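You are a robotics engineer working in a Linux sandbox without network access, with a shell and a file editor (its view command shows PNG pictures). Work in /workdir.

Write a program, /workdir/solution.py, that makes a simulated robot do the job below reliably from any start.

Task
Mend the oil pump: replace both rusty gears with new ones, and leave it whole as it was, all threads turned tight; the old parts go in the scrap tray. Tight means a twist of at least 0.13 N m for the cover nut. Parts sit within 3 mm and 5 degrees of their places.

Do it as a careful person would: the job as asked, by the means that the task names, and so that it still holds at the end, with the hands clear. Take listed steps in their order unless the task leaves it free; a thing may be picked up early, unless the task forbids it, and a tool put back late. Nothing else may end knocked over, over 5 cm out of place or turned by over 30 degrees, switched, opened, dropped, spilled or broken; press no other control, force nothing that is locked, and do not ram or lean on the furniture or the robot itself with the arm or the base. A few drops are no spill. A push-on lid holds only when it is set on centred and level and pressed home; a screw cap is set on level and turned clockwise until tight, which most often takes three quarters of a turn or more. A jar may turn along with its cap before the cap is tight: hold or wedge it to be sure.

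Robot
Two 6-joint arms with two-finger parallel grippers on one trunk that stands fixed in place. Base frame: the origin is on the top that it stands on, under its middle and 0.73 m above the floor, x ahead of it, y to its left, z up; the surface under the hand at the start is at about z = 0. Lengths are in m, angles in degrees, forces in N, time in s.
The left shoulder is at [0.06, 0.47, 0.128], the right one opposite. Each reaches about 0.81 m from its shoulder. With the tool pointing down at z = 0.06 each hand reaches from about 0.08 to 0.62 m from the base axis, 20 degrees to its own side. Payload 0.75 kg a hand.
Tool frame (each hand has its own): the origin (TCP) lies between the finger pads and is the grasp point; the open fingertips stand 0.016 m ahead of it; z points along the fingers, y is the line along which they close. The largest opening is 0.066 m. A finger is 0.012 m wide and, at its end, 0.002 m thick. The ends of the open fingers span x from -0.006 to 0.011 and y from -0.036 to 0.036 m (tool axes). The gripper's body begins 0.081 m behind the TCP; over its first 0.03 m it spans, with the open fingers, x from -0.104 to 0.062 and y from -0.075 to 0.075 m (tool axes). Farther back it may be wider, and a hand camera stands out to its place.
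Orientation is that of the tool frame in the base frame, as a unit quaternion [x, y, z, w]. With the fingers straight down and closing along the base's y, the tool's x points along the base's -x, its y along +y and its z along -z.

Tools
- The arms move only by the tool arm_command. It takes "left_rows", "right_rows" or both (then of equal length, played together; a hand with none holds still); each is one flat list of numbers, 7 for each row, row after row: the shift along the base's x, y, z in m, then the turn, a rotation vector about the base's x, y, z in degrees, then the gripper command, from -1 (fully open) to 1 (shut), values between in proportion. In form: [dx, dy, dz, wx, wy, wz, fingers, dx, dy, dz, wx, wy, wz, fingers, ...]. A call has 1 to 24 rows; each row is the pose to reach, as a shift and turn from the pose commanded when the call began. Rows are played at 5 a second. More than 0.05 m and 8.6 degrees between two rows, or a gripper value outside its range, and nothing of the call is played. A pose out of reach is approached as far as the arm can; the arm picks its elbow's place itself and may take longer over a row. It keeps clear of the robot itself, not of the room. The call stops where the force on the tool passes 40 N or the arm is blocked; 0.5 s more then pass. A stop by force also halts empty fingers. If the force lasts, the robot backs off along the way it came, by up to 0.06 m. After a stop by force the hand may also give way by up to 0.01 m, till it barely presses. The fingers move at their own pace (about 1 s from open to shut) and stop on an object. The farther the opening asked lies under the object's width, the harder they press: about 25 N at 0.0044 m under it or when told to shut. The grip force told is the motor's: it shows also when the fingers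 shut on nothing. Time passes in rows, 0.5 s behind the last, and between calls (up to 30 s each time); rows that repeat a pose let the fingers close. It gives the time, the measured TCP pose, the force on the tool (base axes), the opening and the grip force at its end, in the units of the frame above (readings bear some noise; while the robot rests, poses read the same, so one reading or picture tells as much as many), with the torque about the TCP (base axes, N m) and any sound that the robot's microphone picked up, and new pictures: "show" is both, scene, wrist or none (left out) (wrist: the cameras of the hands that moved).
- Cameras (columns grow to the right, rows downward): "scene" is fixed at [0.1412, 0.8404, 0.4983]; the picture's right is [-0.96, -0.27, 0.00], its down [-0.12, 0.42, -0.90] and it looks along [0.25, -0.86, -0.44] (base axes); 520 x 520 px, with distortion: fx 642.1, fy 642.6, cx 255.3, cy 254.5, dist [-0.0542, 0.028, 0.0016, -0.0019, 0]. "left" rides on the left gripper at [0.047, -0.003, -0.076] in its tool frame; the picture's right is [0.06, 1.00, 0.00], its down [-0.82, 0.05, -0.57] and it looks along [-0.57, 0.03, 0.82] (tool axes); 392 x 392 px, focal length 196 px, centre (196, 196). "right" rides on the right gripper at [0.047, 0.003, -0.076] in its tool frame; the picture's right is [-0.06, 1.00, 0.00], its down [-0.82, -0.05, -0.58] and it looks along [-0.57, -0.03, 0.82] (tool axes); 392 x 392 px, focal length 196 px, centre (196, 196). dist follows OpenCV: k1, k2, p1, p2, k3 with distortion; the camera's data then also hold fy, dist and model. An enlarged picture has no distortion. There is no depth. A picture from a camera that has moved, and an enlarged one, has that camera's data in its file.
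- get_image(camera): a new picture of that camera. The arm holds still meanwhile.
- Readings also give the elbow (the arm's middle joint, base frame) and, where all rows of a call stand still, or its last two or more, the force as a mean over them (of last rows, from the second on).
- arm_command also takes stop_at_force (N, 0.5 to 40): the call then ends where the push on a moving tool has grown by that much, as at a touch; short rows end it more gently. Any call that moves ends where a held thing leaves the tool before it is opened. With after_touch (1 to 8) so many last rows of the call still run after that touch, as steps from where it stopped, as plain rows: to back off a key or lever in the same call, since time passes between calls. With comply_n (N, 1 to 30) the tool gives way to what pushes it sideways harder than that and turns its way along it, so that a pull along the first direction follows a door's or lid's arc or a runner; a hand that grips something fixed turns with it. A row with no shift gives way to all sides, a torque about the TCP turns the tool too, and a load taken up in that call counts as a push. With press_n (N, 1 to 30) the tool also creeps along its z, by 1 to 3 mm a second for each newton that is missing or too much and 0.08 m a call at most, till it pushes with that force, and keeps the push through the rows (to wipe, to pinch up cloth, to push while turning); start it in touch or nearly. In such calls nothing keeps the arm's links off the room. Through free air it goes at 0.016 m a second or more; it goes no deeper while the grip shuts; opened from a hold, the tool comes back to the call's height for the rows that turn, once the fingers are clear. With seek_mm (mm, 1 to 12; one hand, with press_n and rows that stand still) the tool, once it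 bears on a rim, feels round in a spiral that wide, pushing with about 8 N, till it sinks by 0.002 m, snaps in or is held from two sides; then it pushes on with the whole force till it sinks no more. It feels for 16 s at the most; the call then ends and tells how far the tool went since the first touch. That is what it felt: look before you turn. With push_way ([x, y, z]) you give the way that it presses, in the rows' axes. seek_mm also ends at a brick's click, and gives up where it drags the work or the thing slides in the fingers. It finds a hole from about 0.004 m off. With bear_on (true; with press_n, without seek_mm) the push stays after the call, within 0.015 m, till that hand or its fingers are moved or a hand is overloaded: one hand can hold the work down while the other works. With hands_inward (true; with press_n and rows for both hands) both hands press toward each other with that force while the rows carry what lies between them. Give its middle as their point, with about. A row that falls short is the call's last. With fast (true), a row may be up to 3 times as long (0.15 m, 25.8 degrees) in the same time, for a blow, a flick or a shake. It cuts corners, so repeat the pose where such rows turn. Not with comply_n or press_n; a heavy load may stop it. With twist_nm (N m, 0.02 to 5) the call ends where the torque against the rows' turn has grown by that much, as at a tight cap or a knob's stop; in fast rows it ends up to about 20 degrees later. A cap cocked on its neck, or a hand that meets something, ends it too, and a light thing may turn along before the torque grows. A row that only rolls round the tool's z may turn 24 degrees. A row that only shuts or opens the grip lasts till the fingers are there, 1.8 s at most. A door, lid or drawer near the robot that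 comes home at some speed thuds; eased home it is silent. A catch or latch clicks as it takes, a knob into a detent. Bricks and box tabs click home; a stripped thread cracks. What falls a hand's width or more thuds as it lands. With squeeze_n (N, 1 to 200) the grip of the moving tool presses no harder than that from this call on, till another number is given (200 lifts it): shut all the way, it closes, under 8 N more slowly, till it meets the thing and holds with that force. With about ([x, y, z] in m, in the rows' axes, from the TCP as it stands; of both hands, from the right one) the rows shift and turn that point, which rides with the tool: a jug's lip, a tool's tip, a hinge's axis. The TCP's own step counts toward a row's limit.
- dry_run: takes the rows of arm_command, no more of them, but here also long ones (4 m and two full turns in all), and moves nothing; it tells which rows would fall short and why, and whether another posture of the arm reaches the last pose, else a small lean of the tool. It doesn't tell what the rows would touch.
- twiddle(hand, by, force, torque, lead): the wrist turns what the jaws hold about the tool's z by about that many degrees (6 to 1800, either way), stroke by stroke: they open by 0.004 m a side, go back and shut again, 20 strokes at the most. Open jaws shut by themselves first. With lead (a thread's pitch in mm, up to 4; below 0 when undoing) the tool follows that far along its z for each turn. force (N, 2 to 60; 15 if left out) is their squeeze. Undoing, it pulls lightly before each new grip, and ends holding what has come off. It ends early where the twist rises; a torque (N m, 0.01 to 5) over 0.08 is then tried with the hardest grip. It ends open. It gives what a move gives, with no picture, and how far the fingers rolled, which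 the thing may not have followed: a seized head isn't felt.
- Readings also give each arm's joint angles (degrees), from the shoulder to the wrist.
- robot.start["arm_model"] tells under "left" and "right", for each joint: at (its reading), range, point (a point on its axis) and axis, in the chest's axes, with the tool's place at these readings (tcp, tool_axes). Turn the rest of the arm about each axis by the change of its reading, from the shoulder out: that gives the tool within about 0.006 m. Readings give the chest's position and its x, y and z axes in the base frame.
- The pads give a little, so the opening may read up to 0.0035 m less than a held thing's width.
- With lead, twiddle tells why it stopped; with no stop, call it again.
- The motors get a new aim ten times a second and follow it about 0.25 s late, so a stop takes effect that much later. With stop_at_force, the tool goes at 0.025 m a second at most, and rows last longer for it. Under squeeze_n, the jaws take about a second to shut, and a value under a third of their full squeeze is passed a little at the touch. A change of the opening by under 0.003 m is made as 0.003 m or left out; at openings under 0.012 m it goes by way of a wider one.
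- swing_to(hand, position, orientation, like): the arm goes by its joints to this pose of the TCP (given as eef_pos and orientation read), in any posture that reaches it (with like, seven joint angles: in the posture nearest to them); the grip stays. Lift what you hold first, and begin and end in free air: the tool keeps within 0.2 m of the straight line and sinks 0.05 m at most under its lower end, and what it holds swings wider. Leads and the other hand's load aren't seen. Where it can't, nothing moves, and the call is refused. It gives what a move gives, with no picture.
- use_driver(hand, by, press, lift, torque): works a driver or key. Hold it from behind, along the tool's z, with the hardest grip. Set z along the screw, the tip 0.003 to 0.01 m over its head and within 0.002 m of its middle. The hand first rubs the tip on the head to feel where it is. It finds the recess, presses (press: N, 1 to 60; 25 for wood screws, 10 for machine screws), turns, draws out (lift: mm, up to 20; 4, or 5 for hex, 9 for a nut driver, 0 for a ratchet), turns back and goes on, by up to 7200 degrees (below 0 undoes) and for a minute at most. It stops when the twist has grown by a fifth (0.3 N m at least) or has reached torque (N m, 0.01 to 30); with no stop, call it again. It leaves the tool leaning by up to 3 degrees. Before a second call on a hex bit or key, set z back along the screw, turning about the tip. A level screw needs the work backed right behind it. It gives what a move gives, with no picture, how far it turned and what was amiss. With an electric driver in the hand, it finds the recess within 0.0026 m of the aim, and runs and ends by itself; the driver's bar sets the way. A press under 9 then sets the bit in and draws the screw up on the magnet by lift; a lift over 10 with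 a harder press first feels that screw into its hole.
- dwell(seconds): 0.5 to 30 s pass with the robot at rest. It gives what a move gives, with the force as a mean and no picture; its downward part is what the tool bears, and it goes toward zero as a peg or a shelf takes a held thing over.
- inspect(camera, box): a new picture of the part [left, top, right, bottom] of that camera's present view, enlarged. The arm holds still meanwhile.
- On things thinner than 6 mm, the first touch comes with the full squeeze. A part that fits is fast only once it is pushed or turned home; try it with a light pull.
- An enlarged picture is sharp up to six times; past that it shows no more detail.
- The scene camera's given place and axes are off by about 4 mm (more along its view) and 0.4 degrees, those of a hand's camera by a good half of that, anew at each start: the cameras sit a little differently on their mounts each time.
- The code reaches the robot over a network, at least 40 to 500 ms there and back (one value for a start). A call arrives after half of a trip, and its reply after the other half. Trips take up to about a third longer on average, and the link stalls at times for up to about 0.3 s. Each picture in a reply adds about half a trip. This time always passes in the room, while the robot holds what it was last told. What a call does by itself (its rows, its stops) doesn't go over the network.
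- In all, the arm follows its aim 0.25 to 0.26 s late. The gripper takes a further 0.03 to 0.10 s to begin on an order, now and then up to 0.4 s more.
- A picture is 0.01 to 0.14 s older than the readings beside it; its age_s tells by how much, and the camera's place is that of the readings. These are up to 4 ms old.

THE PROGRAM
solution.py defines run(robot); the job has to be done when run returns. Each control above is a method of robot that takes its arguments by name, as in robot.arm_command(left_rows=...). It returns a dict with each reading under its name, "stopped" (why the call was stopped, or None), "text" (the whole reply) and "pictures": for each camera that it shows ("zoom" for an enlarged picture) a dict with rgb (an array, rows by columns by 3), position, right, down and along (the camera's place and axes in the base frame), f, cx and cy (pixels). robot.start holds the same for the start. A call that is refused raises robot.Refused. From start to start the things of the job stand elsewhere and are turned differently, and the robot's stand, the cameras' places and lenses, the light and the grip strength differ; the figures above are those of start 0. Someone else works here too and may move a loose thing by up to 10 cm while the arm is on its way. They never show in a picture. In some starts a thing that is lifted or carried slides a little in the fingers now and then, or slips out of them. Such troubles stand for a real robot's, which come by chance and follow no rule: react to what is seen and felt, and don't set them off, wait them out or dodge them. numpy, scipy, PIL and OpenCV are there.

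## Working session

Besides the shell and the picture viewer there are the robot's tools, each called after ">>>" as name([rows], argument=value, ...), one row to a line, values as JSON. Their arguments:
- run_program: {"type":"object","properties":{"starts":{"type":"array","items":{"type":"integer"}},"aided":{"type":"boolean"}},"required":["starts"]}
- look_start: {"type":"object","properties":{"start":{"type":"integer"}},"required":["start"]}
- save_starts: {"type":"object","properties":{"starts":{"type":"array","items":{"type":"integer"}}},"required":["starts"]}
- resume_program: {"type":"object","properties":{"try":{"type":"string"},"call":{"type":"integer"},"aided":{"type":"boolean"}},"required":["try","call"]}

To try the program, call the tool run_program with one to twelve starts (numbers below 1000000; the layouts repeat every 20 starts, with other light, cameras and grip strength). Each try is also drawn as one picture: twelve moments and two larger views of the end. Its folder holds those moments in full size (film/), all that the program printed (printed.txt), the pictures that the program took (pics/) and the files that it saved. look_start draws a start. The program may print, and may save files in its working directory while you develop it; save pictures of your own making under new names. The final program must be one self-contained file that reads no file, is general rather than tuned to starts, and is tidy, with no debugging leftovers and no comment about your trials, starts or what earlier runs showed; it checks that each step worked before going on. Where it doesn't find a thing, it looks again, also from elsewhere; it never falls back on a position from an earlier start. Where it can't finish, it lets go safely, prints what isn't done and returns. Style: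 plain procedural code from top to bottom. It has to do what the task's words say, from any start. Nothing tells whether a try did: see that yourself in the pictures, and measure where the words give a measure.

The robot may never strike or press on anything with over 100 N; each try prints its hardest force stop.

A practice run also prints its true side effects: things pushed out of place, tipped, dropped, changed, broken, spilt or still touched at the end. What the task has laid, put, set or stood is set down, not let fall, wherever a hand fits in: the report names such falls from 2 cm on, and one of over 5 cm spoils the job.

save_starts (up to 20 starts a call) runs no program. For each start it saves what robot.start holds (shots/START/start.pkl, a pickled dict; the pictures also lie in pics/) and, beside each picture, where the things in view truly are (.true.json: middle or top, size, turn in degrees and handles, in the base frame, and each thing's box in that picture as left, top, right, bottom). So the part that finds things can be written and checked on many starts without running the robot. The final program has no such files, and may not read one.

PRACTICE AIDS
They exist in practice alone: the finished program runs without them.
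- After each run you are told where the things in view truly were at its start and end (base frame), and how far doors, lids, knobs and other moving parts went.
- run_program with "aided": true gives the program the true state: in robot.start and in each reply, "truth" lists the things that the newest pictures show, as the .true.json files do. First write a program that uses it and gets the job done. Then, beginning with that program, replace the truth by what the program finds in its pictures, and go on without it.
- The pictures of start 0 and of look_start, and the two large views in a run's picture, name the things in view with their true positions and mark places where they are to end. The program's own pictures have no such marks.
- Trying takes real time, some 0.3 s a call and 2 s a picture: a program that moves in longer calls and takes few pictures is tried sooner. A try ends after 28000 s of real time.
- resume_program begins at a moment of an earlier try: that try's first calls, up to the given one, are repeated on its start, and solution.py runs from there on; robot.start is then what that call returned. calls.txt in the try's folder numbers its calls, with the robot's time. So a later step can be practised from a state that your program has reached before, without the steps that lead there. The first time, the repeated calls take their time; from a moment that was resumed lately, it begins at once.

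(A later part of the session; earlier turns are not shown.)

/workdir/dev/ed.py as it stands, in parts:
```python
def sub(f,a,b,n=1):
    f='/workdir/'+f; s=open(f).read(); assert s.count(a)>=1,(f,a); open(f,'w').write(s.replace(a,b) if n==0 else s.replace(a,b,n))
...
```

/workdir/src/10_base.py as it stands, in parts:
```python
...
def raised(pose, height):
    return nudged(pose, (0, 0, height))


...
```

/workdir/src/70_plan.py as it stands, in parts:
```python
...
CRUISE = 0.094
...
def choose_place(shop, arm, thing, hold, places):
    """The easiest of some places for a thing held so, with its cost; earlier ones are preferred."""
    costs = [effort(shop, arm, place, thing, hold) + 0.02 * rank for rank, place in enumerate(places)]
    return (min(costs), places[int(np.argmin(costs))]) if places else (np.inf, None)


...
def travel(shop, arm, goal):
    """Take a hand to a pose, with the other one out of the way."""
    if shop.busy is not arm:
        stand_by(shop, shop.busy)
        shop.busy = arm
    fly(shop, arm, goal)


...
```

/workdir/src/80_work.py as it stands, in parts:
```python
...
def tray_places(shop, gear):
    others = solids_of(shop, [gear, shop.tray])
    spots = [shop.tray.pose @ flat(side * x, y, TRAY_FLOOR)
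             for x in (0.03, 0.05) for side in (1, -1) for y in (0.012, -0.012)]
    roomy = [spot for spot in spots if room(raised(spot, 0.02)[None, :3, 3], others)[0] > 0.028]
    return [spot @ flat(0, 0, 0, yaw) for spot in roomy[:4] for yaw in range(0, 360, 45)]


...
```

```bash
cd /workdir; cat src/80_work.py
```

```text
# ---------------------------------------------------------------- finding things

NOWHERE = flat(0, 0, -1)


def add_thing(shop, kind, pose, rusty=False):
    thing = SimpleNamespace(kind=kind, pose=pose, rusty=rusty)
    shop.things.append(thing)
    return thing


def places_taken(shop, thing):
    return [other.pose for other in shop.things if other.kind is thing.kind and other is not thing]


def spot(shop, arm, view, thing):
    """Where a picture, and a closer one after it, show a thing that may have fallen; or None."""
    kind = thing.kind
    poses = upright(kind) + (resting(kind, 90, range(0, 180, 10), [18]) if kind is GEAR else [])
    for _, pose in detect(view, kind, poses, places_taken(shop, thing)):
        guess = SimpleNamespace(kind=kind, pose=pose)
        if recognise(shop, arm, guess, 0.008, LOOSE) and (kind is not GEAR or looks_rusty(arm, guess) == thing.rusty):
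            return levelled(guess.pose)
    return None


def hunt(shop, thing):
    """Look for a thing from place after place, beginning where it was last known to be."""
    kind, last = thing.kind, thing.pose
    arms = [shop.busy] if shop.busy.load else shop.arms
    thing.pose = last if shop.busy.load else NOWHERE
    points = apply(footing(shop.busy), lattice([0.24, 0.44, 0], 0.04) + (0.25, 0, 0))
    points = points[np.argsort(norm(points[:, :2] - last[:2, 3], axis=1))]
    for distance in (kind.seen_from, 0.8 * kind.seen_from):
        unseen = np.ones(len(points), bool)
        for index, point in enumerate(points):
            if not unseen[index] or on_map(shop.tall, point[None])[0] > 0:
                continue
            arm = go_and_see(shop, point + (0, 0, kind.height), distance, arms)
            if arm is None:
                continue
            view = look(arm, WHOLE if kind is TRAY else AHEAD)
            pose = spot(shop, arm, view, thing)
            if pose is not None:
                thing.pose = pose @ flat(0, 0, 0, kind.period * round((yaw_of(last) - yaw_of(pose)) / kind.period))
                return
            rims = apply(inv(view.pose), points[:, None] + kind.corners[::3])
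            unseen &= ~((sample(view.clear, project(view, rims)) > 0).all(1) & (rims[..., 2].max(1) < 2.2 * distance))
    raise Stuck(f"the {kind.name} is nowhere to be seen")


def find_pump(shop, arm):
    """Make the pump's frame the one that everything is reckoned in."""
    for x, y in ((0.24, -0.12), (0.24, -0.24), (0.24, 0.0), (0.16, -0.12), (0.32, -0.12)):
        move(arm, hand_down((x, y, 0.28), 90))
        view = look(arm, WHOLE)
        poses = [flat(0, 0, 0, yaw) for yaw in range(-135, -44, 6)]
        score, pose = search(view, closed_pump_edges, poses, (0.24, 0), 0.16, 0.004, 1.5)[0]
        arm.base = inv(pose)
        view.pose = tool_pose(arm) @ arm.mount
        if score > 0.44 and sight_pump(shop, arm, view):
            return
        arm.base = np.eye(4)
    raise Stuck("the pump is nowhere to be seen")


def survey(shop):
    """Get to know both arms on the pump, map the table and find the tray and the new gears."""
    left, right = shop.arms
    stand_by(shop, left)
    find_pump(shop, right)
    left.base = footing(right)
    bare, gears, trays = np.zeros(CELLS.shape[:2], bool), [], []
    for arm, side in ((right, -1), (left, 1)):
        if not any(go_and_see(shop, (0, 0, BODY_TOP), distance, [arm]) and sight_pump(shop, arm, look(arm))
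                   for distance in (0.13, 0.17, 0.1)):
            raise Stuck(f"the {arm.name} hand does not see the pump")
        for y, z in ((0.03, 0.22), (0.13, 0.28), (0.25, 0.28), (0.38, 0.28)):
            travel(shop, arm, footing(arm) @ hand_down((0.24, side * y, z), -90 * side))
            view = look(arm, WHOLE)
            sight_pump(shop, arm, view)
            trays += detect(view, TRAY, upright(TRAY), []) if arm is left else []
            for box in (UPPER_LEFT, UPPER_RIGHT):
                view = look(arm, box)
                bare |= bare_table(view)
                gears += detect(view, GEAR, upright(GEAR), [gear.pose for gear in shop.old_gears])
    bare = cv2.morphologyEx(bare.astype(np.uint8), cv2.MORPH_CLOSE, np.ones((3, 3), np.uint8)) > 0
    shop.clutter = depth_into(~bare)
    shop.tall = depth_into(~bare & (depth_into(shop.clutter > 0.085) > -0.12))
    first_of(shop, shop.tray, trays)
    for gear in shop.new_gears:
        first_of(shop, gear, gears)


def first_of(shop, thing, sightings):
    """Take a thing to be at the best sighting that is not yet taken, or else hunt for it."""
    fresh = [(quality, pose) for quality, pose in sightings
             if all(apart(pose, other) > 0.03 for other in places_taken(shop, thing))]
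    if fresh:
        thing.pose = max(fresh, key=lambda sighting: sighting[0])[1]
    else:
        hunt(shop, thing)


# ---------------------------------------------------------------- handling parts

def on_pump(pose):
    return room(pose[None, :3, 3] * [1, 1, 0], PUMP_SOLIDS[:1])[0] < 0.001


def on_stud(nut):
    return min(apart(nut.pose, flat(x, 0)) for x in (STUD_X, -STUD_X)) < 0.004


def close_on(arm, thing, hold):
    """Shut the fingers on a thing that stands between them."""
    kind = thing.kind
    settle(arm, thing.pose @ inv(hold), kind.pad, 0.0012, 0.0012)
    set_fingers(arm, 0)
    if abs(arm.width - kind.width) > 0.002:
        raise Lost(f"the fingers missed the {kind.name}")


def take_hold(shop, thing, places):
    """Look at a thing from above and from close by, and grip it so that it can go to one of places(arm)."""
    arm, hold = choose_grip(shop, thing, places)
    open_to(arm, thing.kind.opening)
    travel(shop, arm, cruising(raised(thing.pose @ inv(hold), 0.02)))
    if on_pump(thing.pose):
        sight_pump(shop, arm, look(arm))
    if not recognise(shop, arm, thing, 0.016):
        raise Lost(f"the {thing.kind.name} is not in its place")
    short = 0.003 + 0.007 * np.sin(tilt_of(thing.pose) * RAD)
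    move(arm, thing.pose @ flat(0, 0, short) @ inv(hold), speed=0.08)
    if not recognise(shop, arm, thing, 0.005):
        raise Lost(f"the {thing.kind.name} is not between the fingers")
    close_on(arm, thing, hold)
    return arm


def lift(arm, thing):
    """Draw a gripped thing straight up, clear of the pump, and see how it sits in the hand."""
    here = tool_pose(arm)
    arm.load, arm.hold = thing, inv(here) @ thing.pose
    arm.hold[1, 3] -= apply(arm.hold, (0, 0, thing.kind.grip_height))[1]
    goal = cruising(here, thing, arm.hold)
    move(arm, goal, speed=0.05 if on_pump(thing.pose) else 0.1)
    if goal[2, 3] - tool_pose(arm)[2, 3] > 0.012:
        raise Lost(f"the {thing.kind.name} does not come free")
    measure_hold(arm)


def let_go(arm, kind):
    """Open the fingers on a thing that rests on something, and draw them away."""
    arm.load = None
    rest(arm)
    set_fingers(arm, max(arm.width, kind.opening))
    move(arm, cruising(raised(tool_pose(arm), 0.02)), speed=0.1)


def set_down(shop, arm, places):
    """Stand the load on the table or in the tray, at the easiest of some places."""
    thing = arm.load
    cost, place = choose_place(shop, arm, thing, arm.hold, places)
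    if cost == np.inf:
        raise Stuck(f"the {thing.kind.name} cannot be set down")
    travel(shop, arm, raised(place @ inv(arm.hold), 0.02))
    measure_hold(arm)
    move(arm, raised(place @ inv(arm.hold), 0.006), speed=0.06)
    lower(arm, place @ inv(arm.hold))
    let_go(arm, thing.kind)
    thing.pose = flat(*thing.pose[:2, 3], place[2, 3], yaw_of(thing.pose))
    if not recognise(shop, arm, thing, 0.01):
        raise Lost(f"the {thing.kind.name} did not stay where it was set down")


def fit_in(shop, arm, places, entry, push):
    """Bring the load home on the pump and let it go; it meets its guides at entry above its place."""
    thing, kind = arm.load, arm.load.kind
    cost, place = choose_place(shop, arm, thing, arm.hold, places)
    shifts = np.vstack([np.zeros((3, 2)), ngon(0, 0, kind.play, 4), ngon(0, 0, 2 * kind.play, 5)])
    if cost < np.inf:
        aside = frame((-0.06 * (kind is COVER), 0, 0))
        travel(shop, arm, cruising(place @ inv(arm.hold) @ aside, thing, arm.hold))
        measure_hold(arm)
        sight_pump(shop, arm, look(arm))
        fly(shop, arm, cruising(place @ inv(arm.hold), thing, arm.hold))
    for shift in shifts if cost < np.inf else ():
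        move(arm, raised(place @ inv(arm.hold), entry + 0.004), speed=0.06)
        measure_hold(arm)
        sight_pump(shop, arm, look(arm))
        goal = nudged(place, (*shift, 0)) @ inv(arm.hold)
        if slant_of(goal) > 35:
            break
        poised = tool_pose(arm, readings_for(arm, raised(goal, entry), arm.joints) - 0.4 * SHOULDER)
        settle(arm, poised, arm.hold[:3, 3], 0.6 * kind.play, 0.0017)
        height = lower(arm, goal, push)
        if 0.002 < height < entry - 0.0015:
            wiggle(arm)
            height = lower(arm, goal, push)
        if height < 0.0025:
            let_go(arm, kind)
            thing.pose = place
            return place
        move(arm, raised(tool_pose(arm), entry + 0.003 - height), speed=0.05)
    set_down(shop, arm, free_places(shop, arm, thing))
    raise Lost(f"the {kind.name} does not go into its place as it is held")


def is_home(shop, arm, thing, place, within):
    """Whether a picture shows a thing sitting level in its place."""
    sight_pump(shop, arm, look(arm))
    thing.pose = place
    if not recognise(shop, arm, thing, 0.008, LOOSE):
        return False
    if norm(thing.pose[:3, 3] - place[:3, 3]) > within or tilt_of(thing.pose) > 4:
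        return False
    thing.pose = flat(*place[:3, 3], yaw_of(thing.pose))
    return True


# ---------------------------------------------------------------- screwing

def stroke(arm, nut, angle, **options):
    """Turn a gripped nut, anticlockwise for angles above zero, and keep track of it."""
    before = wrist(arm)
    reply = roll(arm, arm.command, angle, **options)
    turned = before - wrist(arm)
    nut.pose = nut.pose @ flat(0, 0, turned / 360 * PITCH, turned)
    nut.pose[2, 3] = np.clip(nut.pose[2, 3], COVER_TOP, NUT_FREE)
    if abs(arm.width - NUT.width) > 0.002:
        raise Lost("the fingers slipped off the nut")
    return reply


def regrip(shop, arm, nut, way):
    """Open, wind the wrist back for a long stroke that way, and take the nut by its flats again."""
    open_to(arm, NUT.opening)
    back = 60 * max(0, (WRIST_ROOM + 10 - way * wrist(arm)) // 60)
    if roll(arm, aim(arm, arm.joints), -way * back)["stopped"] or not recognise(shop, arm, nut, 0.006, ON_STUD):
        raise Lost("the nut is not between the fingers")
    nut.pose = flat(np.sign(nut.pose[0, 3]) * STUD_X, 0, nut.pose[2, 3], yaw_of(nut.pose))
    heading = heading_of(tool_pose(arm)) - yaw_of(nut.pose)
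    close_on(arm, nut, hold_of(NUT, heading - wrapped(heading - 30, 60), 0))


def unscrew(shop, arm, nut):
    """Turn a gripped nut off its stud, till a light pull lifts it."""
    stroke(arm, nut, 16, step=4)
    for _ in range(16):
        angle = max(0, wrist(arm) + WRIST_ROOM)
        stroke(arm, nut, angle, rise=np.clip(NUT_FREE - nut.pose[2, 3], 0, angle / 360 * PITCH))
        if nut.pose[2, 3] > NUT_FREE - 0.0003:
            here = tool_pose(arm)
            move(arm, raised(here, 0.007), speed=0.03, least=np.inf)
            if tool_pose(arm)[2, 3] - here[2, 3] > 0.004:
                nut.pose = tool_pose(arm) @ inv(here) @ nut.pose
                return
        regrip(shop, arm, nut, 1)
    raise Stuck("a cover nut does not come off")


def twist_on(arm, reply):
    return reply[arm.name + "_moment"][2]


def screw_down(shop, arm, nut):
    """Run a gripped nut down its stud, slowly at the end, and turn it tight."""
    to_go, drags = (nut.pose[2, 3] - COVER_TOP) / PITCH * 360, [0.04]
    for _ in range(20):
        if nut.pose[2, 3] > NUT_FREE - 0.0008:
            lower(arm, tool_pose(arm))
        angle = max(0, WRIST_ROOM - wrist(arm))
        if to_go > 340:
            angle = min(angle, to_go - 240)
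            reply = stroke(arm, nut, -angle, twist_nm=0.2, rise=-angle / 360 * PITCH)
        else:
            reply = stroke(arm, nut, -angle, step=5, twist_nm=0.1)
        to_go -= angle
        if not reply["stopped"]:
            drags.append(abs(twist_on(arm, reply)))
        elif tighten(arm, nut, max(0.04, np.median(drags))):
            return
        regrip(shop, arm, nut, -1)
    raise Stuck("a cover nut does not get tight")


def tighten(arm, nut, drag):
    """Turn in small steps till the twist, less the wrist's drag, is well past TIGHT or the fingers give."""
    width, twists = arm.width, [0, 0]
    while (min(twists[-2:]) < 1.3 * TIGHT and len(twists) < 16
           and arm.width < width + 0.00035 and wrist(arm) < WRIST_ROOM + 20):
        twists.append(twist_on(arm, stroke(arm, nut, -2)) - drag)
    return sorted(twists)[-2] > 1.15 * TIGHT


# ---------------------------------------------------------------- the steps of the job

def put_aside(shop, thing):
    arm = take_hold(shop, thing, lambda arm: free_places(shop, arm, thing))
    if thing.kind is NUT and on_stud(thing):
        unscrew(shop, arm, thing)
    lift(arm, thing)
    set_down(shop, arm, free_places(shop, arm, thing))


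def pick_up(shop, thing, places):
    """Lift a thing that is to go to one of the places; one that has fallen over is stood up first."""
    if 25 < tilt_of(thing.pose) < 155:
        put_aside(shop, thing)
    arm = take_hold(shop, thing, lambda arm: places)
    lift(arm, thing)
    return arm


def in_tray(shop, gear):
    middle = apply(inv(shop.tray.pose) @ gear.pose, (0, 0, GEAR_HEIGHT / 2))
    return (np.abs(middle) < (0.078, 0.053, TRAY_HEIGHT)).all()


def tray_places(shop, gear):
    others = solids_of(shop, [gear, shop.tray])
    spots = [shop.tray.pose @ flat(side * x, y, TRAY_FLOOR)
             for x in (0.03, 0.05) for side in (1, -1) for y in (0.012, -0.012)]
    roomy = [spot for spot in spots if room(raised(spot, 0.02)[None, :3, 3], others)[0] > 0.028]
    return [spot @ flat(0, 0, 0, yaw) for spot in roomy[:4] for yaw in range(0, 360, 45)]


def find_tray(shop, arm):
    """Measure the tray anew; if it has been moved, what is in it has gone along."""
    before = shop.tray.pose
    if not recognise(shop, arm, shop.tray, 0.02):
        hunt(shop, shop.tray)
    for gear in shop.scrapped:
        gear.pose = shop.tray.pose @ inv(before) @ gear.pose


def scrap(shop, gear):
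    if not in_tray(shop, gear):
        arm = pick_up(shop, gear, tray_places(shop, gear))
        place = choose_place(shop, arm, gear, arm.hold, tray_places(shop, gear))[1]
        travel(shop, arm, raised(place @ inv(arm.hold), CRUISE + 0.03))
        find_tray(shop, arm)
        set_down(shop, arm, tray_places(shop, gear))
    find_tray(shop, shop.busy)
    if not in_tray(shop, gear):
        raise Lost("the rusty gear is not in the tray")
    shop.scrapped.append(gear)


def fit_gear(shop, gear, seat):
    places = [seat @ flat(0, 0, 0, yaw) for yaw in range(0, 360, GEAR.period)]
    arm = pick_up(shop, gear, places)
    place = fit_in(shop, arm, places, BODY_TOP - GEAR_SEAT - 0.014, 0.011)
    if not is_home(shop, arm, gear, place, 0.0025):
        raise Lost("the new gear is not seated")


def fit_cover(shop, cover):
    place = flat(0, 0, BODY_TOP)
    arm = pick_up(shop, cover, [place])
    fit_in(shop, arm, [place], STUD_TOP - BODY_TOP, 0.011)
    if not is_home(shop, arm, cover, place, 0.002):
        raise Lost("the cover is not seated")


def fit_nut(shop, nut, x):
    places = [flat(x, 0, NUT_FREE, yaw) for yaw in range(0, 360, 30)]
    if not on_stud(nut):
        fit_in(shop, pick_up(shop, nut, places), places, STUD_TOP - NUT_FREE, 0.006)
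    arm = take_hold(shop, nut, lambda arm: places)
    screw_down(shop, arm, nut)
    let_go(arm, NUT)
    if not is_home(shop, arm, nut, flat(x, 0, COVER_TOP, yaw_of(nut.pose)), 0.002):
        put_aside(shop, nut)
        raise Lost("the nut did not go down to the cover")


def attempt(shop, step, thing, *arguments):
    """Do a step with a part; when the part gets lost, find it and begin the step again."""
    for _ in range(6):
        try:
            return step(shop, thing, *arguments)
        except Lost as trouble:
            print(f"Trying again: {trouble}.")
            let_go(shop.busy, thing.kind)
            if recognise(shop, shop.busy, thing, 0.016, LOOSE):
                thing.pose = levelled(thing.pose)
            else:
                hunt(shop, thing)
    raise Stuck(f"the {thing.kind.name} keeps getting lost")


def open_shop(robot):
    arms = [make_arm(robot, name) for name in ("left", "right")]
    nowhere = np.full(CELLS.shape[:2], -1, np.float32)
    shop = SimpleNamespace(arms=arms, busy=arms[1], things=[], scrapped=[], clutter=nowhere, tall=nowhere)
    for arm in arms:
        arm.lens = view_of(robot.start["pictures"][arm.name])
        calibrate_mount(arm, arm.lens) or calibrate_mount(arm, look(arm, WHOLE))
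    shop.seats = [flat(-BORE_X, 0, GEAR_SEAT), flat(BORE_X, 0, GEAR_SEAT, 18)]
    shop.cover = add_thing(shop, COVER, flat(0, 0, BODY_TOP))
    shop.nuts = [add_thing(shop, NUT, flat(x, 0, COVER_TOP)) for x in (-STUD_X, STUD_X)]
    shop.old_gears = [add_thing(shop, GEAR, seat, rusty=True) for seat in shop.seats]
    shop.new_gears = [add_thing(shop, GEAR, NOWHERE) for _ in shop.seats]
    shop.tray = add_thing(shop, TRAY, NOWHERE)
    return shop


def give_up(shop):
    """Set down what is held, open the hand and take it away."""
    arm = shop.busy
    try:
        if arm.load:
            move(arm, cruising(tool_pose(arm), arm.load, arm.hold), speed=0.05)
            set_down(shop, arm, free_places(shop, arm, arm.load))
    except (Stuck, Lost, arm.robot.Refused):
        pass
    let_go(arm, arm.load.kind if arm.load else NUT)


def run(robot):
    shop = open_shop(robot)
    steps = [*[("take off a cover nut", put_aside, nut) for nut in shop.nuts],
             ("take off the cover", put_aside, shop.cover),
             *[("scrap a rusty gear", scrap, gear) for gear in shop.old_gears],
             *[("fit a new gear", fit_gear, gear, seat) for gear, seat in zip(shop.new_gears, shop.seats)],
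             ("put the cover back", fit_cover, shop.cover),
             *[("tighten a cover nut", fit_nut, nut, x) for nut, x in zip(shop.nuts[::-1], (STUD_X, -STUD_X))]]
    try:
        survey(shop)
        while steps:
            attempt(shop, *steps[0][1:])
            steps.pop(0)
        stand_by(shop, shop.busy)
        print("The pump is mended.")
    except (Stuck, robot.Refused) as trouble:
        print(f"Stopped: {trouble}. Not done: {'; '.join(step[0] for step in steps) or 'nothing'}.")
        give_up(shop)
```

```bash
cd /workdir; for f in dev/dbg.py dev/full.py dev/sum.py dev/rp.py dev/mk.sh dev/ed.py dev/fits.py dev/lib.py; do echo "#### $f"; cat $f; done
```

```text
#### dev/dbg.py

# ================= development only
import pickle as _pk
np.set_printoptions(precision=2, suppress=True, linewidth=200)
LOG=[]; _TXT=[]; RESUME=None; SPY=None
def note(*a):
    _TXT.append(' '.join(str(x) for x in a))
def mm(t): return (np.asarray(t)*([1000]*3+[1]*3)[:len(t)]).round(2)
def _close(a,b):
    try: return all(a[k]==b[k] or np.allclose(a[k],b[k],atol=2e-3) for k in a) and set(a)==set(b)
    except Exception: return False
class Spy:
    def __init__(s,robot):
        global SPY; SPY=s
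        s.r=robot; s.start=robot.start; s.Refused=robot.Refused; s.t=0; s.old=[]; s.warned=False
        if RESUME:
            s.old=_pk.load(open('/workdir/runs/%s/log.pkl'%RESUME[0],'rb'))[:RESUME[1]+1]; s.start=s.old[0][2]
        LOG.append(('start',{},s.start))
    def __getattr__(s,name):
        def f(**kw):
            if len(LOG)<len(s.old):
                n0,kw0,r=s.old[len(LOG)]
                if n0!=name: raise RuntimeError('replay differs at %d: %s vs %s'%(len(LOG),name,n0))
                if not s.warned and not _close(kw,kw0): s.warned=True; note('REPLAY ARGS DIFFER from',len(LOG)); print('replay args differ from',len(LOG))
                kw=kw0
                if len(LOG)==len(s.old)-1: note('======= LIVE')
            else: r=getattr(s.r,name)(**kw)
            LOG.append((name,kw,r)); s.t=r.get('time_s',s.t)
            if r.get('stopped'): note('#',len(LOG)-1,'STOPPED',r['stopped'])
            for l in r['text'].split('\n'):
                if ':' in l and (l.split(':')[0] in r) and ('_' in l.split(':')[0] or l.startswith(('chest','left joints','right joints'))): continue
                if name!='inspect' and l.strip(): note('#',len(LOG)-1,name,l)
            return r
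        return f
def dump():
    _pk.dump(LOG,open('log.pkl','wb')); open('notes.txt','w').write('\n'.join(_TXT)+'\n')
def things(r,name): return [t for t in r['truth'] if t['name']==name]
_run=run
def run(robot):
    import traceback
    try: experiment(Spy(robot))
    except Exception: note(traceback.format_exc()); print(traceback.format_exc()[-600:])
    dump()
#### dev/full.py
import time as _time
_P=None; _FOUND=[0]; SHOP=None; VIEWS={}
def _ps(p): return '(%.1f %.1f %.1f y%.1f t%.1f)'%(*(p[:3,3]*1000),yaw_of(p),tilt_of(p))
def _truth(thing):
    r=next((l[2] for l in LOG[::-1] if l[0]=='inspect'),{})
    if _P is None or 'truth' not in r: return ''
    name={'nut':'cover nut','cover':'pump cover','scrap tray':'scrap tray'}.get(thing.kind.name) or ('rusty gear' if thing.rusty else 'bright gear')
    c=apply(thing.pose,(0,0,thing.kind.height/2)); T=[(apply(inv(_P),t['centre'])-c,t) for t in things(r,name) if 'centre' in t]
    if not T: return 'TRUTH none'
    d,t=min(T,key=lambda x:norm(x[0])); return 'ERR %s y%.0f tilt %s'%((-d*1000).round(1),wrapped(yaw_of(thing.pose)-t['yaw']+yaw_of(_P),thing.kind.period),t.get('tilt'))
def _wrap(name,after=None,before=None):
    f=globals()[name]
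    def g(*a,**k):
        b=before(*a,**k) if before else None; t0=_time.process_time()
        r=f(*a,**k)
        if after:
            s=after(r,b,*a,**k); dt=_time.process_time()-t0
            if s is not None: note('#%d t%.0f'%(len(LOG)-1,SPY.t),name,s,'cpu %.1f'%dt if dt>1.5 else '')
        return r
    globals()[name]=g
def _fm(r,b,*a,**k): _FOUND[0]=round(float(r[2]),2)
def _lk(r,b,*a,**k): pass
def _os(r,b,*a):
    global SHOP; SHOP=r
def _hand(a): T=tool_pose(a); return '%s (%.1f %.1f %.1f) h%.0f lean%.0f q%s'%(a.name[0],*(T[:3,3]*1000),wrapped(heading_of(T)),180-tilt_of(T),a.joints.round().astype(int).tolist())
def _rd(a): r=next(l[2] for l in LOG[::-1] if a.name+'_moment' in l[2]); return 'w%.1f F%s M%s'%(a.width*1000,r[a.name+'_contact_force'],r[a.name+'_moment'])
_wrap('fit_model',_fm); _wrap('look',_lk); _wrap('open_shop',_os)
_wrap('calibrate_mount',lambda r,b,a,v:'%s %s %s'%(r,_FOUND[0],mm(a.mount[:3,3]-a.told_mount[:3,3])))
_wrap('sight_pump',lambda r,b,s,a,v:'%s %s moved %s'%(r,_FOUND[0],mm(gap(tool_pose(a),b)).round(1)),lambda s,a,v:tool_pose(a))
_wrap('recognise',lambda r,b,s,a,t,*x:'%s %s %s %s %s'%(t.kind.name,r,_FOUND[0],_ps(t.pose),_truth(t)))
_wrap('measure_hold',lambda r,b,a:'%s %s change %s %s %s'%(r,_FOUND[0],mm(gap(a.hold,b)).round(1),_ps(a.load.pose),_truth(a.load)),lambda a:a.hold)
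_wrap('detect',lambda r,b,v,k,*t:' '.join('%s %.2f %s'%(k.name,q,_ps(p)) for q,p in r) or None)
_wrap('choose_grip',lambda r,b,s,t,p:'%s slant %.0f'%(r[0].name,slant_of(t.pose@inv(r[1]))))
_wrap('fly',lambda r,b,s,a,g,*x:'%s miss %s calls %d'%(_hand(a),mm(gap(g,tool_pose(a))).round(1),len(LOG)-b),lambda *a:len(LOG))
_wrap('settle',lambda r,b,a,g,*x,**k:'%s calls %d miss %s'%(r,len(LOG)-b,mm(gap(g,tool_pose(a))).round(1)),lambda *a,**k:len(LOG))
_wrap('lower',lambda r,b,a,g,*x:'above %.1f calls %d miss %s %s'%(r*1000,len(LOG)-b,mm(gap(g,tool_pose(a))).round(1),_rd(a)),lambda *a:len(LOG))
_wrap('stroke',lambda r,b,a,n,ang,**k:'%.0f z%.1f %s %s'%(ang,n.pose[2,3]*1000,_hand(a),_rd(a)))
_wrap('take_hold',lambda r,b,*a:_hand(r)+' '+_rd(r))
_wrap('lift',lambda r,b,a,t:_hand(a)+' '+_rd(a))
_wrap('first_of',lambda r,b,s,t,x:t.kind.name+_ps(t.pose))
_wrap('hunt',lambda r,b,s,t:t.kind.name+_ps(t.pose)+_truth(t))

_wrap('attempt',lambda r,b,s,st,t,*x:'DONE',lambda s,st,t,*x:note('=====',len(LOG)-1,st.__name__,t.kind.name))
_gu=give_up
def give_up(shop):
    import traceback; note('GIVE UP',traceback.format_exc()[-900:]); _gu(shop)
import builtins
def print(*a): note('PRINT #%d'%(len(LOG)-1),*a); builtins.print(*a)
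def experiment(robot):
    global _P
    if 'truth' in robot.start:
        cv=things(robot.start,'pump cover')[0]; _P=flat(*cv['centre'][:2],0,cv['yaw'])
        note('TRUE',[(t['name'],mm(apply(inv(_P),t['centre'])).round().tolist()) for t in robot.start['truth'] if t['name'] in('bright gear','scrap tray')])
    _run(robot); print('t',SPY.t,'calls',len(LOG))
#### dev/sum.py
import sys,re,glob,numpy as np
for d in sorted(glob.glob('/workdir/runs/%s_*/notes.txt'%sys.argv[1])):
    L=open(d).read().split('\n'); print('---',d.split('/')[-2])
    def col(p,k): return [float(l.split(p)[1].split()[k]) for l in L if p in l]
    st=[int(re.search(r' t(\d+)',l).group(1)) for l in L if 'attempt DONE' in l]; print(' steps',np.diff([0]+st).tolist())
    se=col(' settle ',2); print(' settle n',len(se),'mean %.1f'%np.mean(se or [0]),'fail',sum(' settle False' in l for l in L),'| min found',{k:min(col('recognise %s '%k,1) or [9]) for k in('nut','gear','cover')},'hold',min(col('measure_hold ',1) or [9]),'pump',sorted(col('sight_pump ',1))[:5])
    step=''
    for l in L:
        if l.startswith('====='): step=l.split()[2]
        if ' measure_hold ' in l:
            c=np.array(re.search(r'change \[(.*?)\]',l).group(1).split(),float)
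            if np.linalg.norm(c[:3])>2.3 or np.linalg.norm(c[3:])>3 or 'False' in l: print(' ',step,l[:150])
        if ' lower ' in l and abs(float(l.split('above')[1].split()[0]))>3: print(' ',step,l[:120])
        if 'STOPPED' in l and 'torque grew' not in l or 'PRINT' in l and 'mended' not in l or 'out of reach' in l or 'Error' in l or ' hunt ' in l:
            if len(sys.argv)>2 or 'looking for it' not in l and ' hunt ' not in l: print(' ',step,l[:130])
#### dev/rp.py
from lib import *
import os
def replay(run,n=None,keep=lambda i:True,hook=None):
    """replay a run with its own solution.py; returns views by call number and the globals"""
    g={'__name__':'sol'}; exec(open(f'/workdir/runs/{run}/solution.py').read(),g); g['RESUME']=(run,n or 10**6); views={}; trace={}
    old=g['look']; oact=g['act']; g['VIEWS']=type('D',(),{'__setitem__':lambda *a:None})()
    def look(arm,*a,**k):
        v=old(arm,*a,**k); i=len(g['LOG'])-1
        if keep(i): v.mount=arm.mount; v.hold=arm.hold; v.width=arm.width; v.truth=g['LOG'][-1][2].get('truth'); views[i]=v
        return v
    def act(arm,*a,**k):
        r=oact(arm,*a,**k); trace[len(g['LOG'])-1]=(g['tool_pose'](arm),arm.joints.copy(),arm.hold); return r
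    g['look']=look; g['act']=act
    if hook: hook(g)
    try: g['experiment'](g['Spy'](SimpleNamespace(start=None,Refused=KeyError)))
    except AttributeError as e: pass
    return views,trace,g
#### dev/mk.sh
#!/bin/bash
cd /workdir; cat src/*.py dev/dbg.py "$@" > solution.py; python3 -c "import ast;ast.parse(open('solution.py').read())"; date
#### dev/ed.py
def sub(f,a,b,n=1):
    f='/workdir/'+f; s=open(f).read(); assert s.count(a)>=1,(f,a); open(f,'w').write(s.replace(a,b) if n==0 else s.replace(a,b,n))
def block(f,start,end,new):
    f='/workdir/'+f; s=open(f).read(); i=s.index(start); j=s.index(end,i) if end else len(s); open(f,'w').write(s[:i]+new+s[j:])
B,S,M,F,A,K,P,W=['src/%s.py'%n for n in('10_base','20_shapes','30_models','40_fit','50_arm','60_look','70_plan','80_work')]
#### dev/fits.py
from lib import *
def all_fits(runs=None):
    for f in sorted(glob.glob('/workdir/tmp/fits_*.pkl')):
        run=f.split('fits_')[1][:-4]
        if runs and not any(r in run for r in runs): continue
        F=pickle.load(open(f,'rb')); L=load(run)
        for d in F:
            d=SimpleNamespace(**d); v=view_of(L[d.i][2]['pictures']['zoom']); v.clear=np.unpackbits(d.clear).reshape(392,392); v.pose=d.vpose; v.fingers=d.fingers; d.view=v
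            yield d
def truth_err(d,pose):
    name={'gear_edges':'gear','nut_edges':'cover nut','cover_edges':'pump cover','tray_edges':'scrap tray'}.get(d.model)
    if name is None: return 0,''
    h={'gear':.027,'cover nut':.0055,'pump cover':.007,'scrap tray':.0175}[name]; c=apply(d.view.pose@pose,(0,0,h))
    T=[(norm(apply(inv(d.P),t['centre'])-c),t['name']) for t in d.truth if t['name'].endswith(name) and 'centre' in t]
    return min(T) if T else (1,'')
#### dev/lib.py
import glob,pickle,sys
exec(''.join(open(f).read() for f in sorted(glob.glob('/workdir/src/*.py'))))
sys.path.insert(0,'/workdir/dev')
from mont import mont,plot
np.set_printoptions(precision=2,suppress=True,linewidth=200)
def mm(t): return (np.asarray(t)*([1000]*3+[1]*3)[:len(t)]).round(2)
def load(run): return pickle.load(open(f'/workdir/runs/{run}/log.pkl','rb'))
def things(r,name): return [t for t in r['truth'] if t['name']==name]
def reading(r,h):
    p=frame(r[h+'_eef_pos']); p[:3,:3]=Rotation.from_quat(r[h+'_orientation']).as_matrix(); return p
def replay_views(run,expfile,n=None):
    """run the experiment offline on its log and collect the views"""
    g=dict(globals()); src=''.join(open(f).read() for f in sorted(glob.glob('/workdir/src/*.py')))+''.join(open('/workdir/dev/'+f).read() for f in ['dbg.py']+expfile)
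    exec(src,g); g['RESUME']=(run,n or 10**6); views={}
    old=g['look']
    def look(arm,*a,**k):
        v=old(arm,*a,**k); v.arm=arm; v.mount=arm.mount; v.truth=g['LOG'][-1][2].get('truth'); views[len(g['LOG'])-1]=v; return v
    g['look']=look
    try: g['experiment'](g['Spy'](SimpleNamespace(start=None,Refused=KeyError)))
    except AttributeError as e: print('end',e)
    return views,g
def topdown(view,pose,z,half,res,cx=0,cy=0):
    n=int(2*half/res); xs=(np.arange(n)+.5)*res-half; X,Y=np.meshgrid(xs+cx,-xs+cy)
    return sample(view.image,project(view,apply(pose,np.dstack([X,Y,np.full_like(X,z)]))))
def draw(view,edges,pose,scale=2,col=(0,255,0),im=None):
    if im is None: im=cv2.resize(np.clip(view.image[...,::-1],0,255).astype(np.uint8),None,fx=scale,fy=scale,interpolation=cv2.INTER_CUBIC)
    for p in (project(view,apply(pose,edges[:,:3]))+.5)*scale-.5: cv2.circle(im,(int(round(p[0])),int(round(p[1]))),1,col,-1)
    return im
def bundle(items,make,params,free=None,widths=(3,2,1.4,1,.7,.7),prior=1.0):
    """items: (view, expected pose in camera, doubt, solids); make(params)(eye)-> edges (unfiltered), mask"""
    params=dict(params); free=free or list(params); p0=dict(params); poses=[it[1] for it in items]; K=len(free)
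    for width in widths:
        H=np.eye(K)/prior**2; b=np.array([(p0[k]-params[k])/prior**2 for k in free]); fs=[]
        for n,(v,exp,doubt,solids) in enumerate(items):
            def model(eye): e,m=make(params)(eye); return e[m]
            poses[n],cov,f=fit_model(v,model,exp,doubt,solids,poses[n],(width,)); fs.append(round(f,2)); pose=poses[n]; eye=inv(pose)[:3,3]
            e,m=make(params)(eye); pts=apply(pose,e[:,:3]); m=m&in_picture(v,project(v,pts))&~hidden(pts,np.zeros(3),solids); e=e[m]
            nr,pl,w=edges_nearby(v,e,pose,int(3*width+1)); f=lambda e,p:(nr*project(v,apply(p,e[:,:3]))).sum(1)
            r0=f(e,pose); ms=pl-r0[:,None]; vo=w*np.exp(-.5*(ms/width)**2); t=vo.sum(1); miss=(vo*ms).sum(1)/(t+1e-12); W=t/(t+.15)
            A=np.array([(f(make({**params,k:params[k]+.01})(eye)[0][m],pose)-r0)/.01 for k in free]).T
            st=np.array([1e-5]*3+[.01]*3); B=np.array([(f(e,pose@frame(*(np.eye(6)[j]*st).reshape(2,3)))-r0)/st[j] for j in range(6)]).T
            Hb=inv(B.T*W@B+inv(doubt)); C=A.T*W@B
            H+=A.T*W@A-C@Hb@C.T; b+=A.T*W@miss-C@Hb@(B.T*W@miss-inv(doubt)@twist_of(inv(exp)@pose))
        d=np.linalg.solve(H,b)
        for k,x in zip(free,d): params[k]+=x
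    sd=np.sqrt(np.diag(inv(H)))
    print(' '.join(f'{k}={params[k]:.2f}({s:.2f})' for k,s in zip(free,sd)),fs)
    return params,poses
def true_pose(t,P,height):
    return inv(P)@flat(t['centre'][0],t['centre'][1],t['centre'][2]-height/2,t['yaw'])
def show(items,poses,make,params,cols=3,size=520,crop=True):
    ims=[]
    for (v,_,_,solids),pose in zip(items,poses):
        def model(eye): e,m=make(params)(eye); return e[m]
        e=visible(v,model,pose,solids); px=project(v,apply(pose,e[:,:3])); c=(px.min(0)+px.max(0))/2; h=(px.max(0)-px.min(0)).max()*.6; s=size/2/h
        im=cv2.warpAffine(np.clip(v.image[...,::-1]*1.3,0,255).astype(np.uint8),np.array([[s,0,size/2-s*c[0]],[0,s,size/2-s*c[1]]]),(size,size),flags=cv2.INTER_CUBIC)
        for p in (px-c)*s+size/2: cv2.circle(im,(int(round(p[0])),int(round(p[1]))),1,(0,255,0),-1)
        ims.append(im)
    cv2.imwrite('/workdir/tmp/a.png',mont(ims,cols))
```

```bash
cd /workdir; python3 - <<'E'
import sys; sys.path.insert(0,'dev')
from ed import *
sub('dev/full.py',"('rusty gear' if thing.rusty else 'bright gear')","('rusty gear' if getattr(thing,'rusty',0) else 'bright gear')")
sub('dev/sum.py',"'looking for it' not in l and ' hunt ' not in l","' hunt ' not in l")
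sub(W,"""        place = choose_place(shop, arm, gear, arm.hold, tray_places(shop, gear))[1]
        travel(shop, arm, raised(place @ inv(arm.hold), CRUISE + 0.03))
""","""        place = choose_place(shop, arm, gear, arm.hold, tray_places(shop, gear))[1]
        travel(shop, arm, raised(place @ inv(arm.hold), CRUISE + 0.03))
""")
E
dev/mk.sh dev/full.py; free -m
```

```text
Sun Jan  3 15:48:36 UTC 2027
               total        used        free      shared  buff/cache   available
Mem:            3984         321        3717          13         139        3663
Swap:              0           0           0
```

>>> run_program(starts=[53,8,19,45], aided=true)

```text
start 53: the program ran to its end; ended at 879 s after 540 calls; force stops 0; side effects: none; picture: runs/016_start53/film.png
truly, at the start (base frame, m): bright gear middle [0.218, -0.062, 0.027], turned -122.0 degrees; bright gear middle [0.121, -0.26, 0.027], turned 32.0 degrees; pump cover middle [0.248, 0.075, 0.059], turned -94.0 degrees; cover nut middle [0.252, 0.124, 0.072], turned -94.0 degrees; cover nut middle [0.244, 0.027, 0.072], turned -94.0 degrees; rusty gear middle [0.249, 0.091, 0.039], turned -94.0 degrees; rusty gear middle [0.247, 0.06, 0.039], turned -76.0 degrees; w scrap top [0.289, 0.343, 0.004], turned -94.0 degrees; leaflet middle [0.532, -0.068, 0.133], turned -103.0 degrees; scrap tray middle [0.289, 0.343, 0.018], turned -94.0 degrees; gear board middle [0.249, -0.175, 0.01], turned -94.0 degrees
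truly, at the end (base frame, m): bright gear middle [0.247, 0.06, 0.039], turned 33.0 degrees; pump cover middle [0.249, 0.076, 0.059], turned -94.0 degrees; cover nut middle [0.252, 0.124, 0.072], turned -100.0 degrees; cover nut middle [0.244, 0.027, 0.072], turned -115.0 degrees; rusty gear middle [0.297, 0.315, 0.031], turned -49.0 degrees; rusty gear middle [0.3, 0.373, 0.031], turned -49.0 degrees; w scrap top [0.289, 0.343, 0.004], turned -94.0 degrees; scrap tray middle [0.289, 0.343, 0.018], turned -94.0 degrees; gear board middle [0.249, -0.175, 0.01], turned -94.0 degrees
The pump is mended.
t 878.5 calls 541

start 8: the program ran to its end; ended at 866 s after 538 calls; force stops 1, the hardest at 40 N; side effects: none; picture: runs/016_start8/film.png
truly, at the start (base frame, m): bright gear middle [0.23, -0.162, 0.027], turned 143.0 degrees; bright gear middle [0.034, -0.145, 0.027], turned 112.0 degrees; pump cover middle [0.162, -0.04, 0.059], turned -79.0 degrees; cover nut middle [0.153, 0.008, 0.072], turned -79.0 degrees; cover nut middle [0.172, -0.088, 0.072], turned -79.0 degrees; rusty gear middle [0.159, -0.025, 0.039], turned -79.0 degrees; w scrap top [0.129, 0.229, 0.004], turned -79.0 degrees; leaflet middle [0.413, -0.042, 0.133], turned -92.0 degrees; gear board middle [0.231, -0.281, 0.01], turned -79.0 degrees; scrap tray middle [0.129, 0.229, 0.018], turned -79.0 degrees
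truly, at the end (base frame, m): bright gear middle [0.159, -0.025, 0.039], turned 140.0 degrees; pump cover middle [0.163, -0.04, 0.059], turned -79.0 degrees; cover nut middle [0.153, 0.008, 0.072], turned -102.0 degrees; cover nut middle [0.172, -0.088, 0.072], turned -85.0 degrees; rusty gear middle [0.146, 0.204, 0.031], turned -79.0 degrees; rusty gear middle [0.134, 0.261, 0.031], turned -32.0 degrees; w scrap top [0.129, 0.229, 0.004], turned -79.0 degrees; gear board middle [0.231, -0.281, 0.01], turned -79.0 degrees; scrap tray middle [0.129, 0.229, 0.018], turned -79.0 degrees
The pump is mended.
t 865.9 calls 539

start 19: the program ran to its end; ended at 579 s after 337 calls; force stops 0; side effects: none; picture: runs/016_start19/film.png
truly, at the start (base frame, m): bright gear middle [0.353, -0.092, 0.027], turned -23.0 degrees; bright gear middle [0.334, -0.004, 0.027], turned -97.0 degrees; pump cover middle [0.217, 0.029, 0.059], turned -81.0 degrees; cover nut middle [0.209, 0.077, 0.072], turned -81.0 degrees; cover nut middle [0.225, -0.02, 0.072], turned -81.0 degrees; w scrap top [0.192, 0.298, 0.004], turned -81.0 degrees; leaflet middle [0.479, 0.154, 0.133], turned -89.0 degrees; scrap tray middle [0.192, 0.298, 0.018], turned -81.0 degrees; gear board middle [0.278, -0.215, 0.01], turned -81.0 degrees
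truly, at the end (base frame, m): bright gear middle [0.219, 0.013, 0.039], turned 9.0 degrees; bright gear middle [0.214, 0.043, 0.039], turned -81.0 degrees; pump cover middle [0.158, -0.182, 0.007], turned -81.0 degrees; cover nut middle [0.128, 0.001, 0.006], turned -80.0 degrees; cover nut middle [0.124, -0.068, 0.006], turned -141.0 degrees; rusty gear middle [0.207, 0.273, 0.031], turned -82.0 degrees; rusty gear middle [0.195, 0.333, 0.031], turned 55.0 degrees; w scrap top [0.192, 0.298, 0.004], turned -81.0 degrees; gear board middle [0.278, -0.215, 0.01], turned -81.0 degrees; scrap tray middle [0.192, 0.298, 0.018], turned -81.0 degrees; leaflet middle [0.479, 0.154, 0.133], turned -89.0 degrees
Stopped: the right arm cannot reach a place where it is needed. Not done: put the cover back; tighten a cover nut; tighten a cover nut.
t 579.4 calls 338

start 45: the program ran to its end; ended at 889 s after 573 calls; force stops 0; side effects: none; picture: runs/016_start45/film.png
truly, at the start (base frame, m): bright gear middle [0.268, 0.075, 0.027], turned -73.0 degrees; bright gear middle [0.179, -0.101, 0.027], turned -146.0 degrees; pump cover middle [0.298, -0.063, 0.059], turned -91.0 degrees; cover nut middle [0.299, -0.014, 0.072], turned -91.0 degrees; cover nut middle [0.298, -0.112, 0.072], turned -91.0 degrees; rusty gear middle [0.298, -0.048, 0.039], turned -91.0 degrees; rusty gear middle [0.298, -0.079, 0.039], turned -73.0 degrees; w scrap top [0.321, 0.206, 0.004], turned -91.0 degrees; scrap tray middle [0.321, 0.206, 0.018], turned -91.0 degrees; gear board middle [0.316, -0.314, 0.01], turned -91.0 degrees; leaflet middle [0.543, -0.066, 0.133], turned -104.0 degrees
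truly, at the end (base frame, m): bright gear middle [0.298, -0.048, 0.039], turned -91.0 degrees; bright gear middle [0.298, -0.079, 0.039], turned -142.0 degrees; pump cover middle [0.299, -0.064, 0.059], turned -91.0 degrees; cover nut middle [0.299, -0.014, 0.072], turned 87.0 degrees; cover nut middle [0.298, -0.112, 0.072], turned -95.0 degrees; rusty gear middle [0.332, 0.18, 0.031], turned -45.0 degrees; rusty gear middle [0.331, 0.236, 0.031], turned -47.0 degrees; w scrap top [0.321, 0.206, 0.004], turned -91.0 degrees; gear board middle [0.316, -0.314, 0.01], turned -91.0 degrees; scrap tray middle [0.321, 0.206, 0.018], turned -91.0 degrees
The pump is mended.
t 888.9 calls 574
```

```bash
cd /workdir; python3 dev/sum.py 016 v; tail -32 runs/016_start19/notes.txt | cut -c1-220
```

```text
--- 016_start19
 steps [200, 142, 29, 39, 40, 51, 48]
 settle n 24 mean 2.5 fail 1 | min found {'nut': 0.61, 'gear': 0.4, 'cover': 0.55} hold 0.48 pump [0.6, 0.64, 0.65, 0.65, 0.65]
  scrap #209 t394 measure_hold True 0.62 change [ 0.2 -0.2  0.6  0.1  0.2  6.9] (-15.1 0.0 90.3 y-0.2 t0.7) ERR [-0.5  1.  -0.7] y-0 tilt 1 
  fit_cover PRINT #324 Stopped: the right arm cannot reach a place where it is needed. Not done: put the cover back; tighten a cover nut; tigh
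  fit_cover PRINT #337 t 579.4 calls 338
--- 016_start45
 steps [227, 109, 31, 38, 34, 36, 43, 34, 142, 187]
 settle n 47 mean 3.1 fail 4 | min found {'nut': 0.63, 'gear': 0.33, 'cover': 0.53} hold 0.49 pump [0.0, 0.0, 0.56, 0.57, 0.58]
  scrap #253 t425 measure_hold True 0.67 change [-3.7  0.7  2.4 -3.4 -4.1 -4.7] (17.6 1.1 86.4 y14.5 t3.2) ERR [ 0.2 -0.8 -0.6] y-1 tilt 3 
  fit_nut PRINT #573 t 888.9 calls 574
--- 016_start53
 steps [203, 134, 28, 26, 28, 37, 47, 43, 162, 162]
 settle n 46 mean 2.6 fail 2 | min found {'nut': 0.58, 'gear': 0.35, 'cover': 0.56} hold 0.5 pump [0.0, 0.0, 0.59, 0.59, 0.59]
  fit_nut PRINT #540 t 878.5 calls 541
--- 016_start8
 steps [210, 121, 29, 33, 31, 51, 45, 33, 141, 167]
 settle n 46 mean 2.2 fail 0 | min found {'nut': 0.61, 'gear': 0.46, 'cover': 0.58} hold 0.48 pump [0.0, 0.0, 0.62, 0.62, 0.62]
  put_aside # 195 STOPPED stopped in row 3 (right hand): the force on the tool passed its limit at 40 N (the readings are from after the stop)
  fit_gear #312 t509 lower above 23.8 calls 4 miss [  2.5  -0.3 -23.8  -0.3  -0.4  -0.1] w10.9 F[-2.6, -11.0, 10.8] M[0.15, 0.02, -
  fit_nut PRINT #538 t 865.9 calls 539
#317 t553 fly r (192.6 -91.5 110.4) h180 lean1 q[71, -6, 120, 3, 63, -27] miss [ 4.2  0.1 -1.4 -0.1 -0.8 -0.2] calls 1 
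#318 t553 recognise cover True 0.58 (200.3 -91.9 0.2 y-0.7 t0.3) ERR [-1.8 -0.1  0.2] y-1 tilt 0 
#320 t556 recognise cover True 0.58 (199.0 -91.9 0.2 y-0.6 t0.2) ERR [-3.1 -0.2  0.2] y-1 tilt 0 
#321 t558 settle True calls 1 miss [-0.2  0.4  1.2  0.7 -0.   0.5] 
#322 t560 take_hold r (196.6 -92.3 18.6) h179 lean1 q[71, 4, 129, 3, 46, -28] w53.8 F[0.6, 0.2, -0.4] M[0.16, -0.1, -0.01] 
#324 t562 measure_hold True 0.65 change [ 0.  -0.5  0.3  0.6 -0.2  0.2] (200.6 -93.8 96.7 y-0.8 t0.4) ERR [-1.4 -1.1  0.7] y-1 tilt 0 
#324 t562 lift r (198.2 -94.0 115.3) h179 lean1 q[71, -6, 120, 3, 65, -28] w53.8 F[0.9, 0.8, -3.3] M[-0.08, -0.02, -0.02] 
PRINT #324 Stopped: the right arm cannot reach a place where it is needed. Not done: put the cover back; tighten a cover nut; tighten a cover nut.
GIVE UP rn step(shop, thing, *arguments)
  File "solution.py", line 1494, in fit_cover
    fit_in(shop, arm, [place], STUD_TOP - BODY_TOP, 0.011)
    ~~~~~~^^^^^^^^^^^^^^^^^^^^^^^^^^^^^^^^^^^^^^^^^^^^^^^^
  File "solution.py", line 1316, in fit_in
    travel(shop, arm, cruising(place @ inv(arm.hold) @ aside, thing, arm.hold))
    ~~~~~~^^^^^^^^^^^^^^^^^^^^^^^^^^^^^^^^^^^^^^^^^^^^^^^^^^^^^^^^^^^^^^^^^^^^^
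  File "solution.py", line 1110, in travel
    fly(shop, arm, goal)
    ~~~^^^^^^^^^^^^^^^^^
  File "solution.py", line 1629, in g
    r=f(*a,**k)
  File "solution.py", line 1084, in fly
    for joints in straight_path(arm, start, end, speed)]
                  ~~~~~~~~~~~~~^^^^^^^^^^^^^^^^^^^^^^^^
  File "solution.py", line 705, in straight_path
    raise Stuck(f"the {arm.name} arm cannot reach a place where it is needed")
<run_path>.Stuck: the right arm cannot reach a place where it is needed

#326 t566 fly r (192.2 -90.1 42.4) h180 lean1 q[70, 2, 126, 4, 52, -29] miss [ 0.3 -0.  -3.8  0.2 -0.   0. ] calls 1 
#327 t566 measure_hold True 0.58 change [ 0.   0.  -0.1 -0.1  0.   0. ] (194.8 -90.4 23.9 y-0.1 t0.4) ERR [-2.6 -0.4  0.9] y-0 tilt 1 
#330 t571 lower above 1.2 calls 2 miss [-2.7  2.5 -1.2  1.1  1.2 -0.1] w53.8 F[-0.1, -3.0, -2.4] M[0.2, -0.06, 0.01] 
#334 t575 recognise cover True 0.56 (197.9 -91.9 0.1 y-0.2 t0.1) ERR [-1.2 -0.6  0.1] y-0 tilt 0 
PRINT #337 t 579.4 calls 338
```

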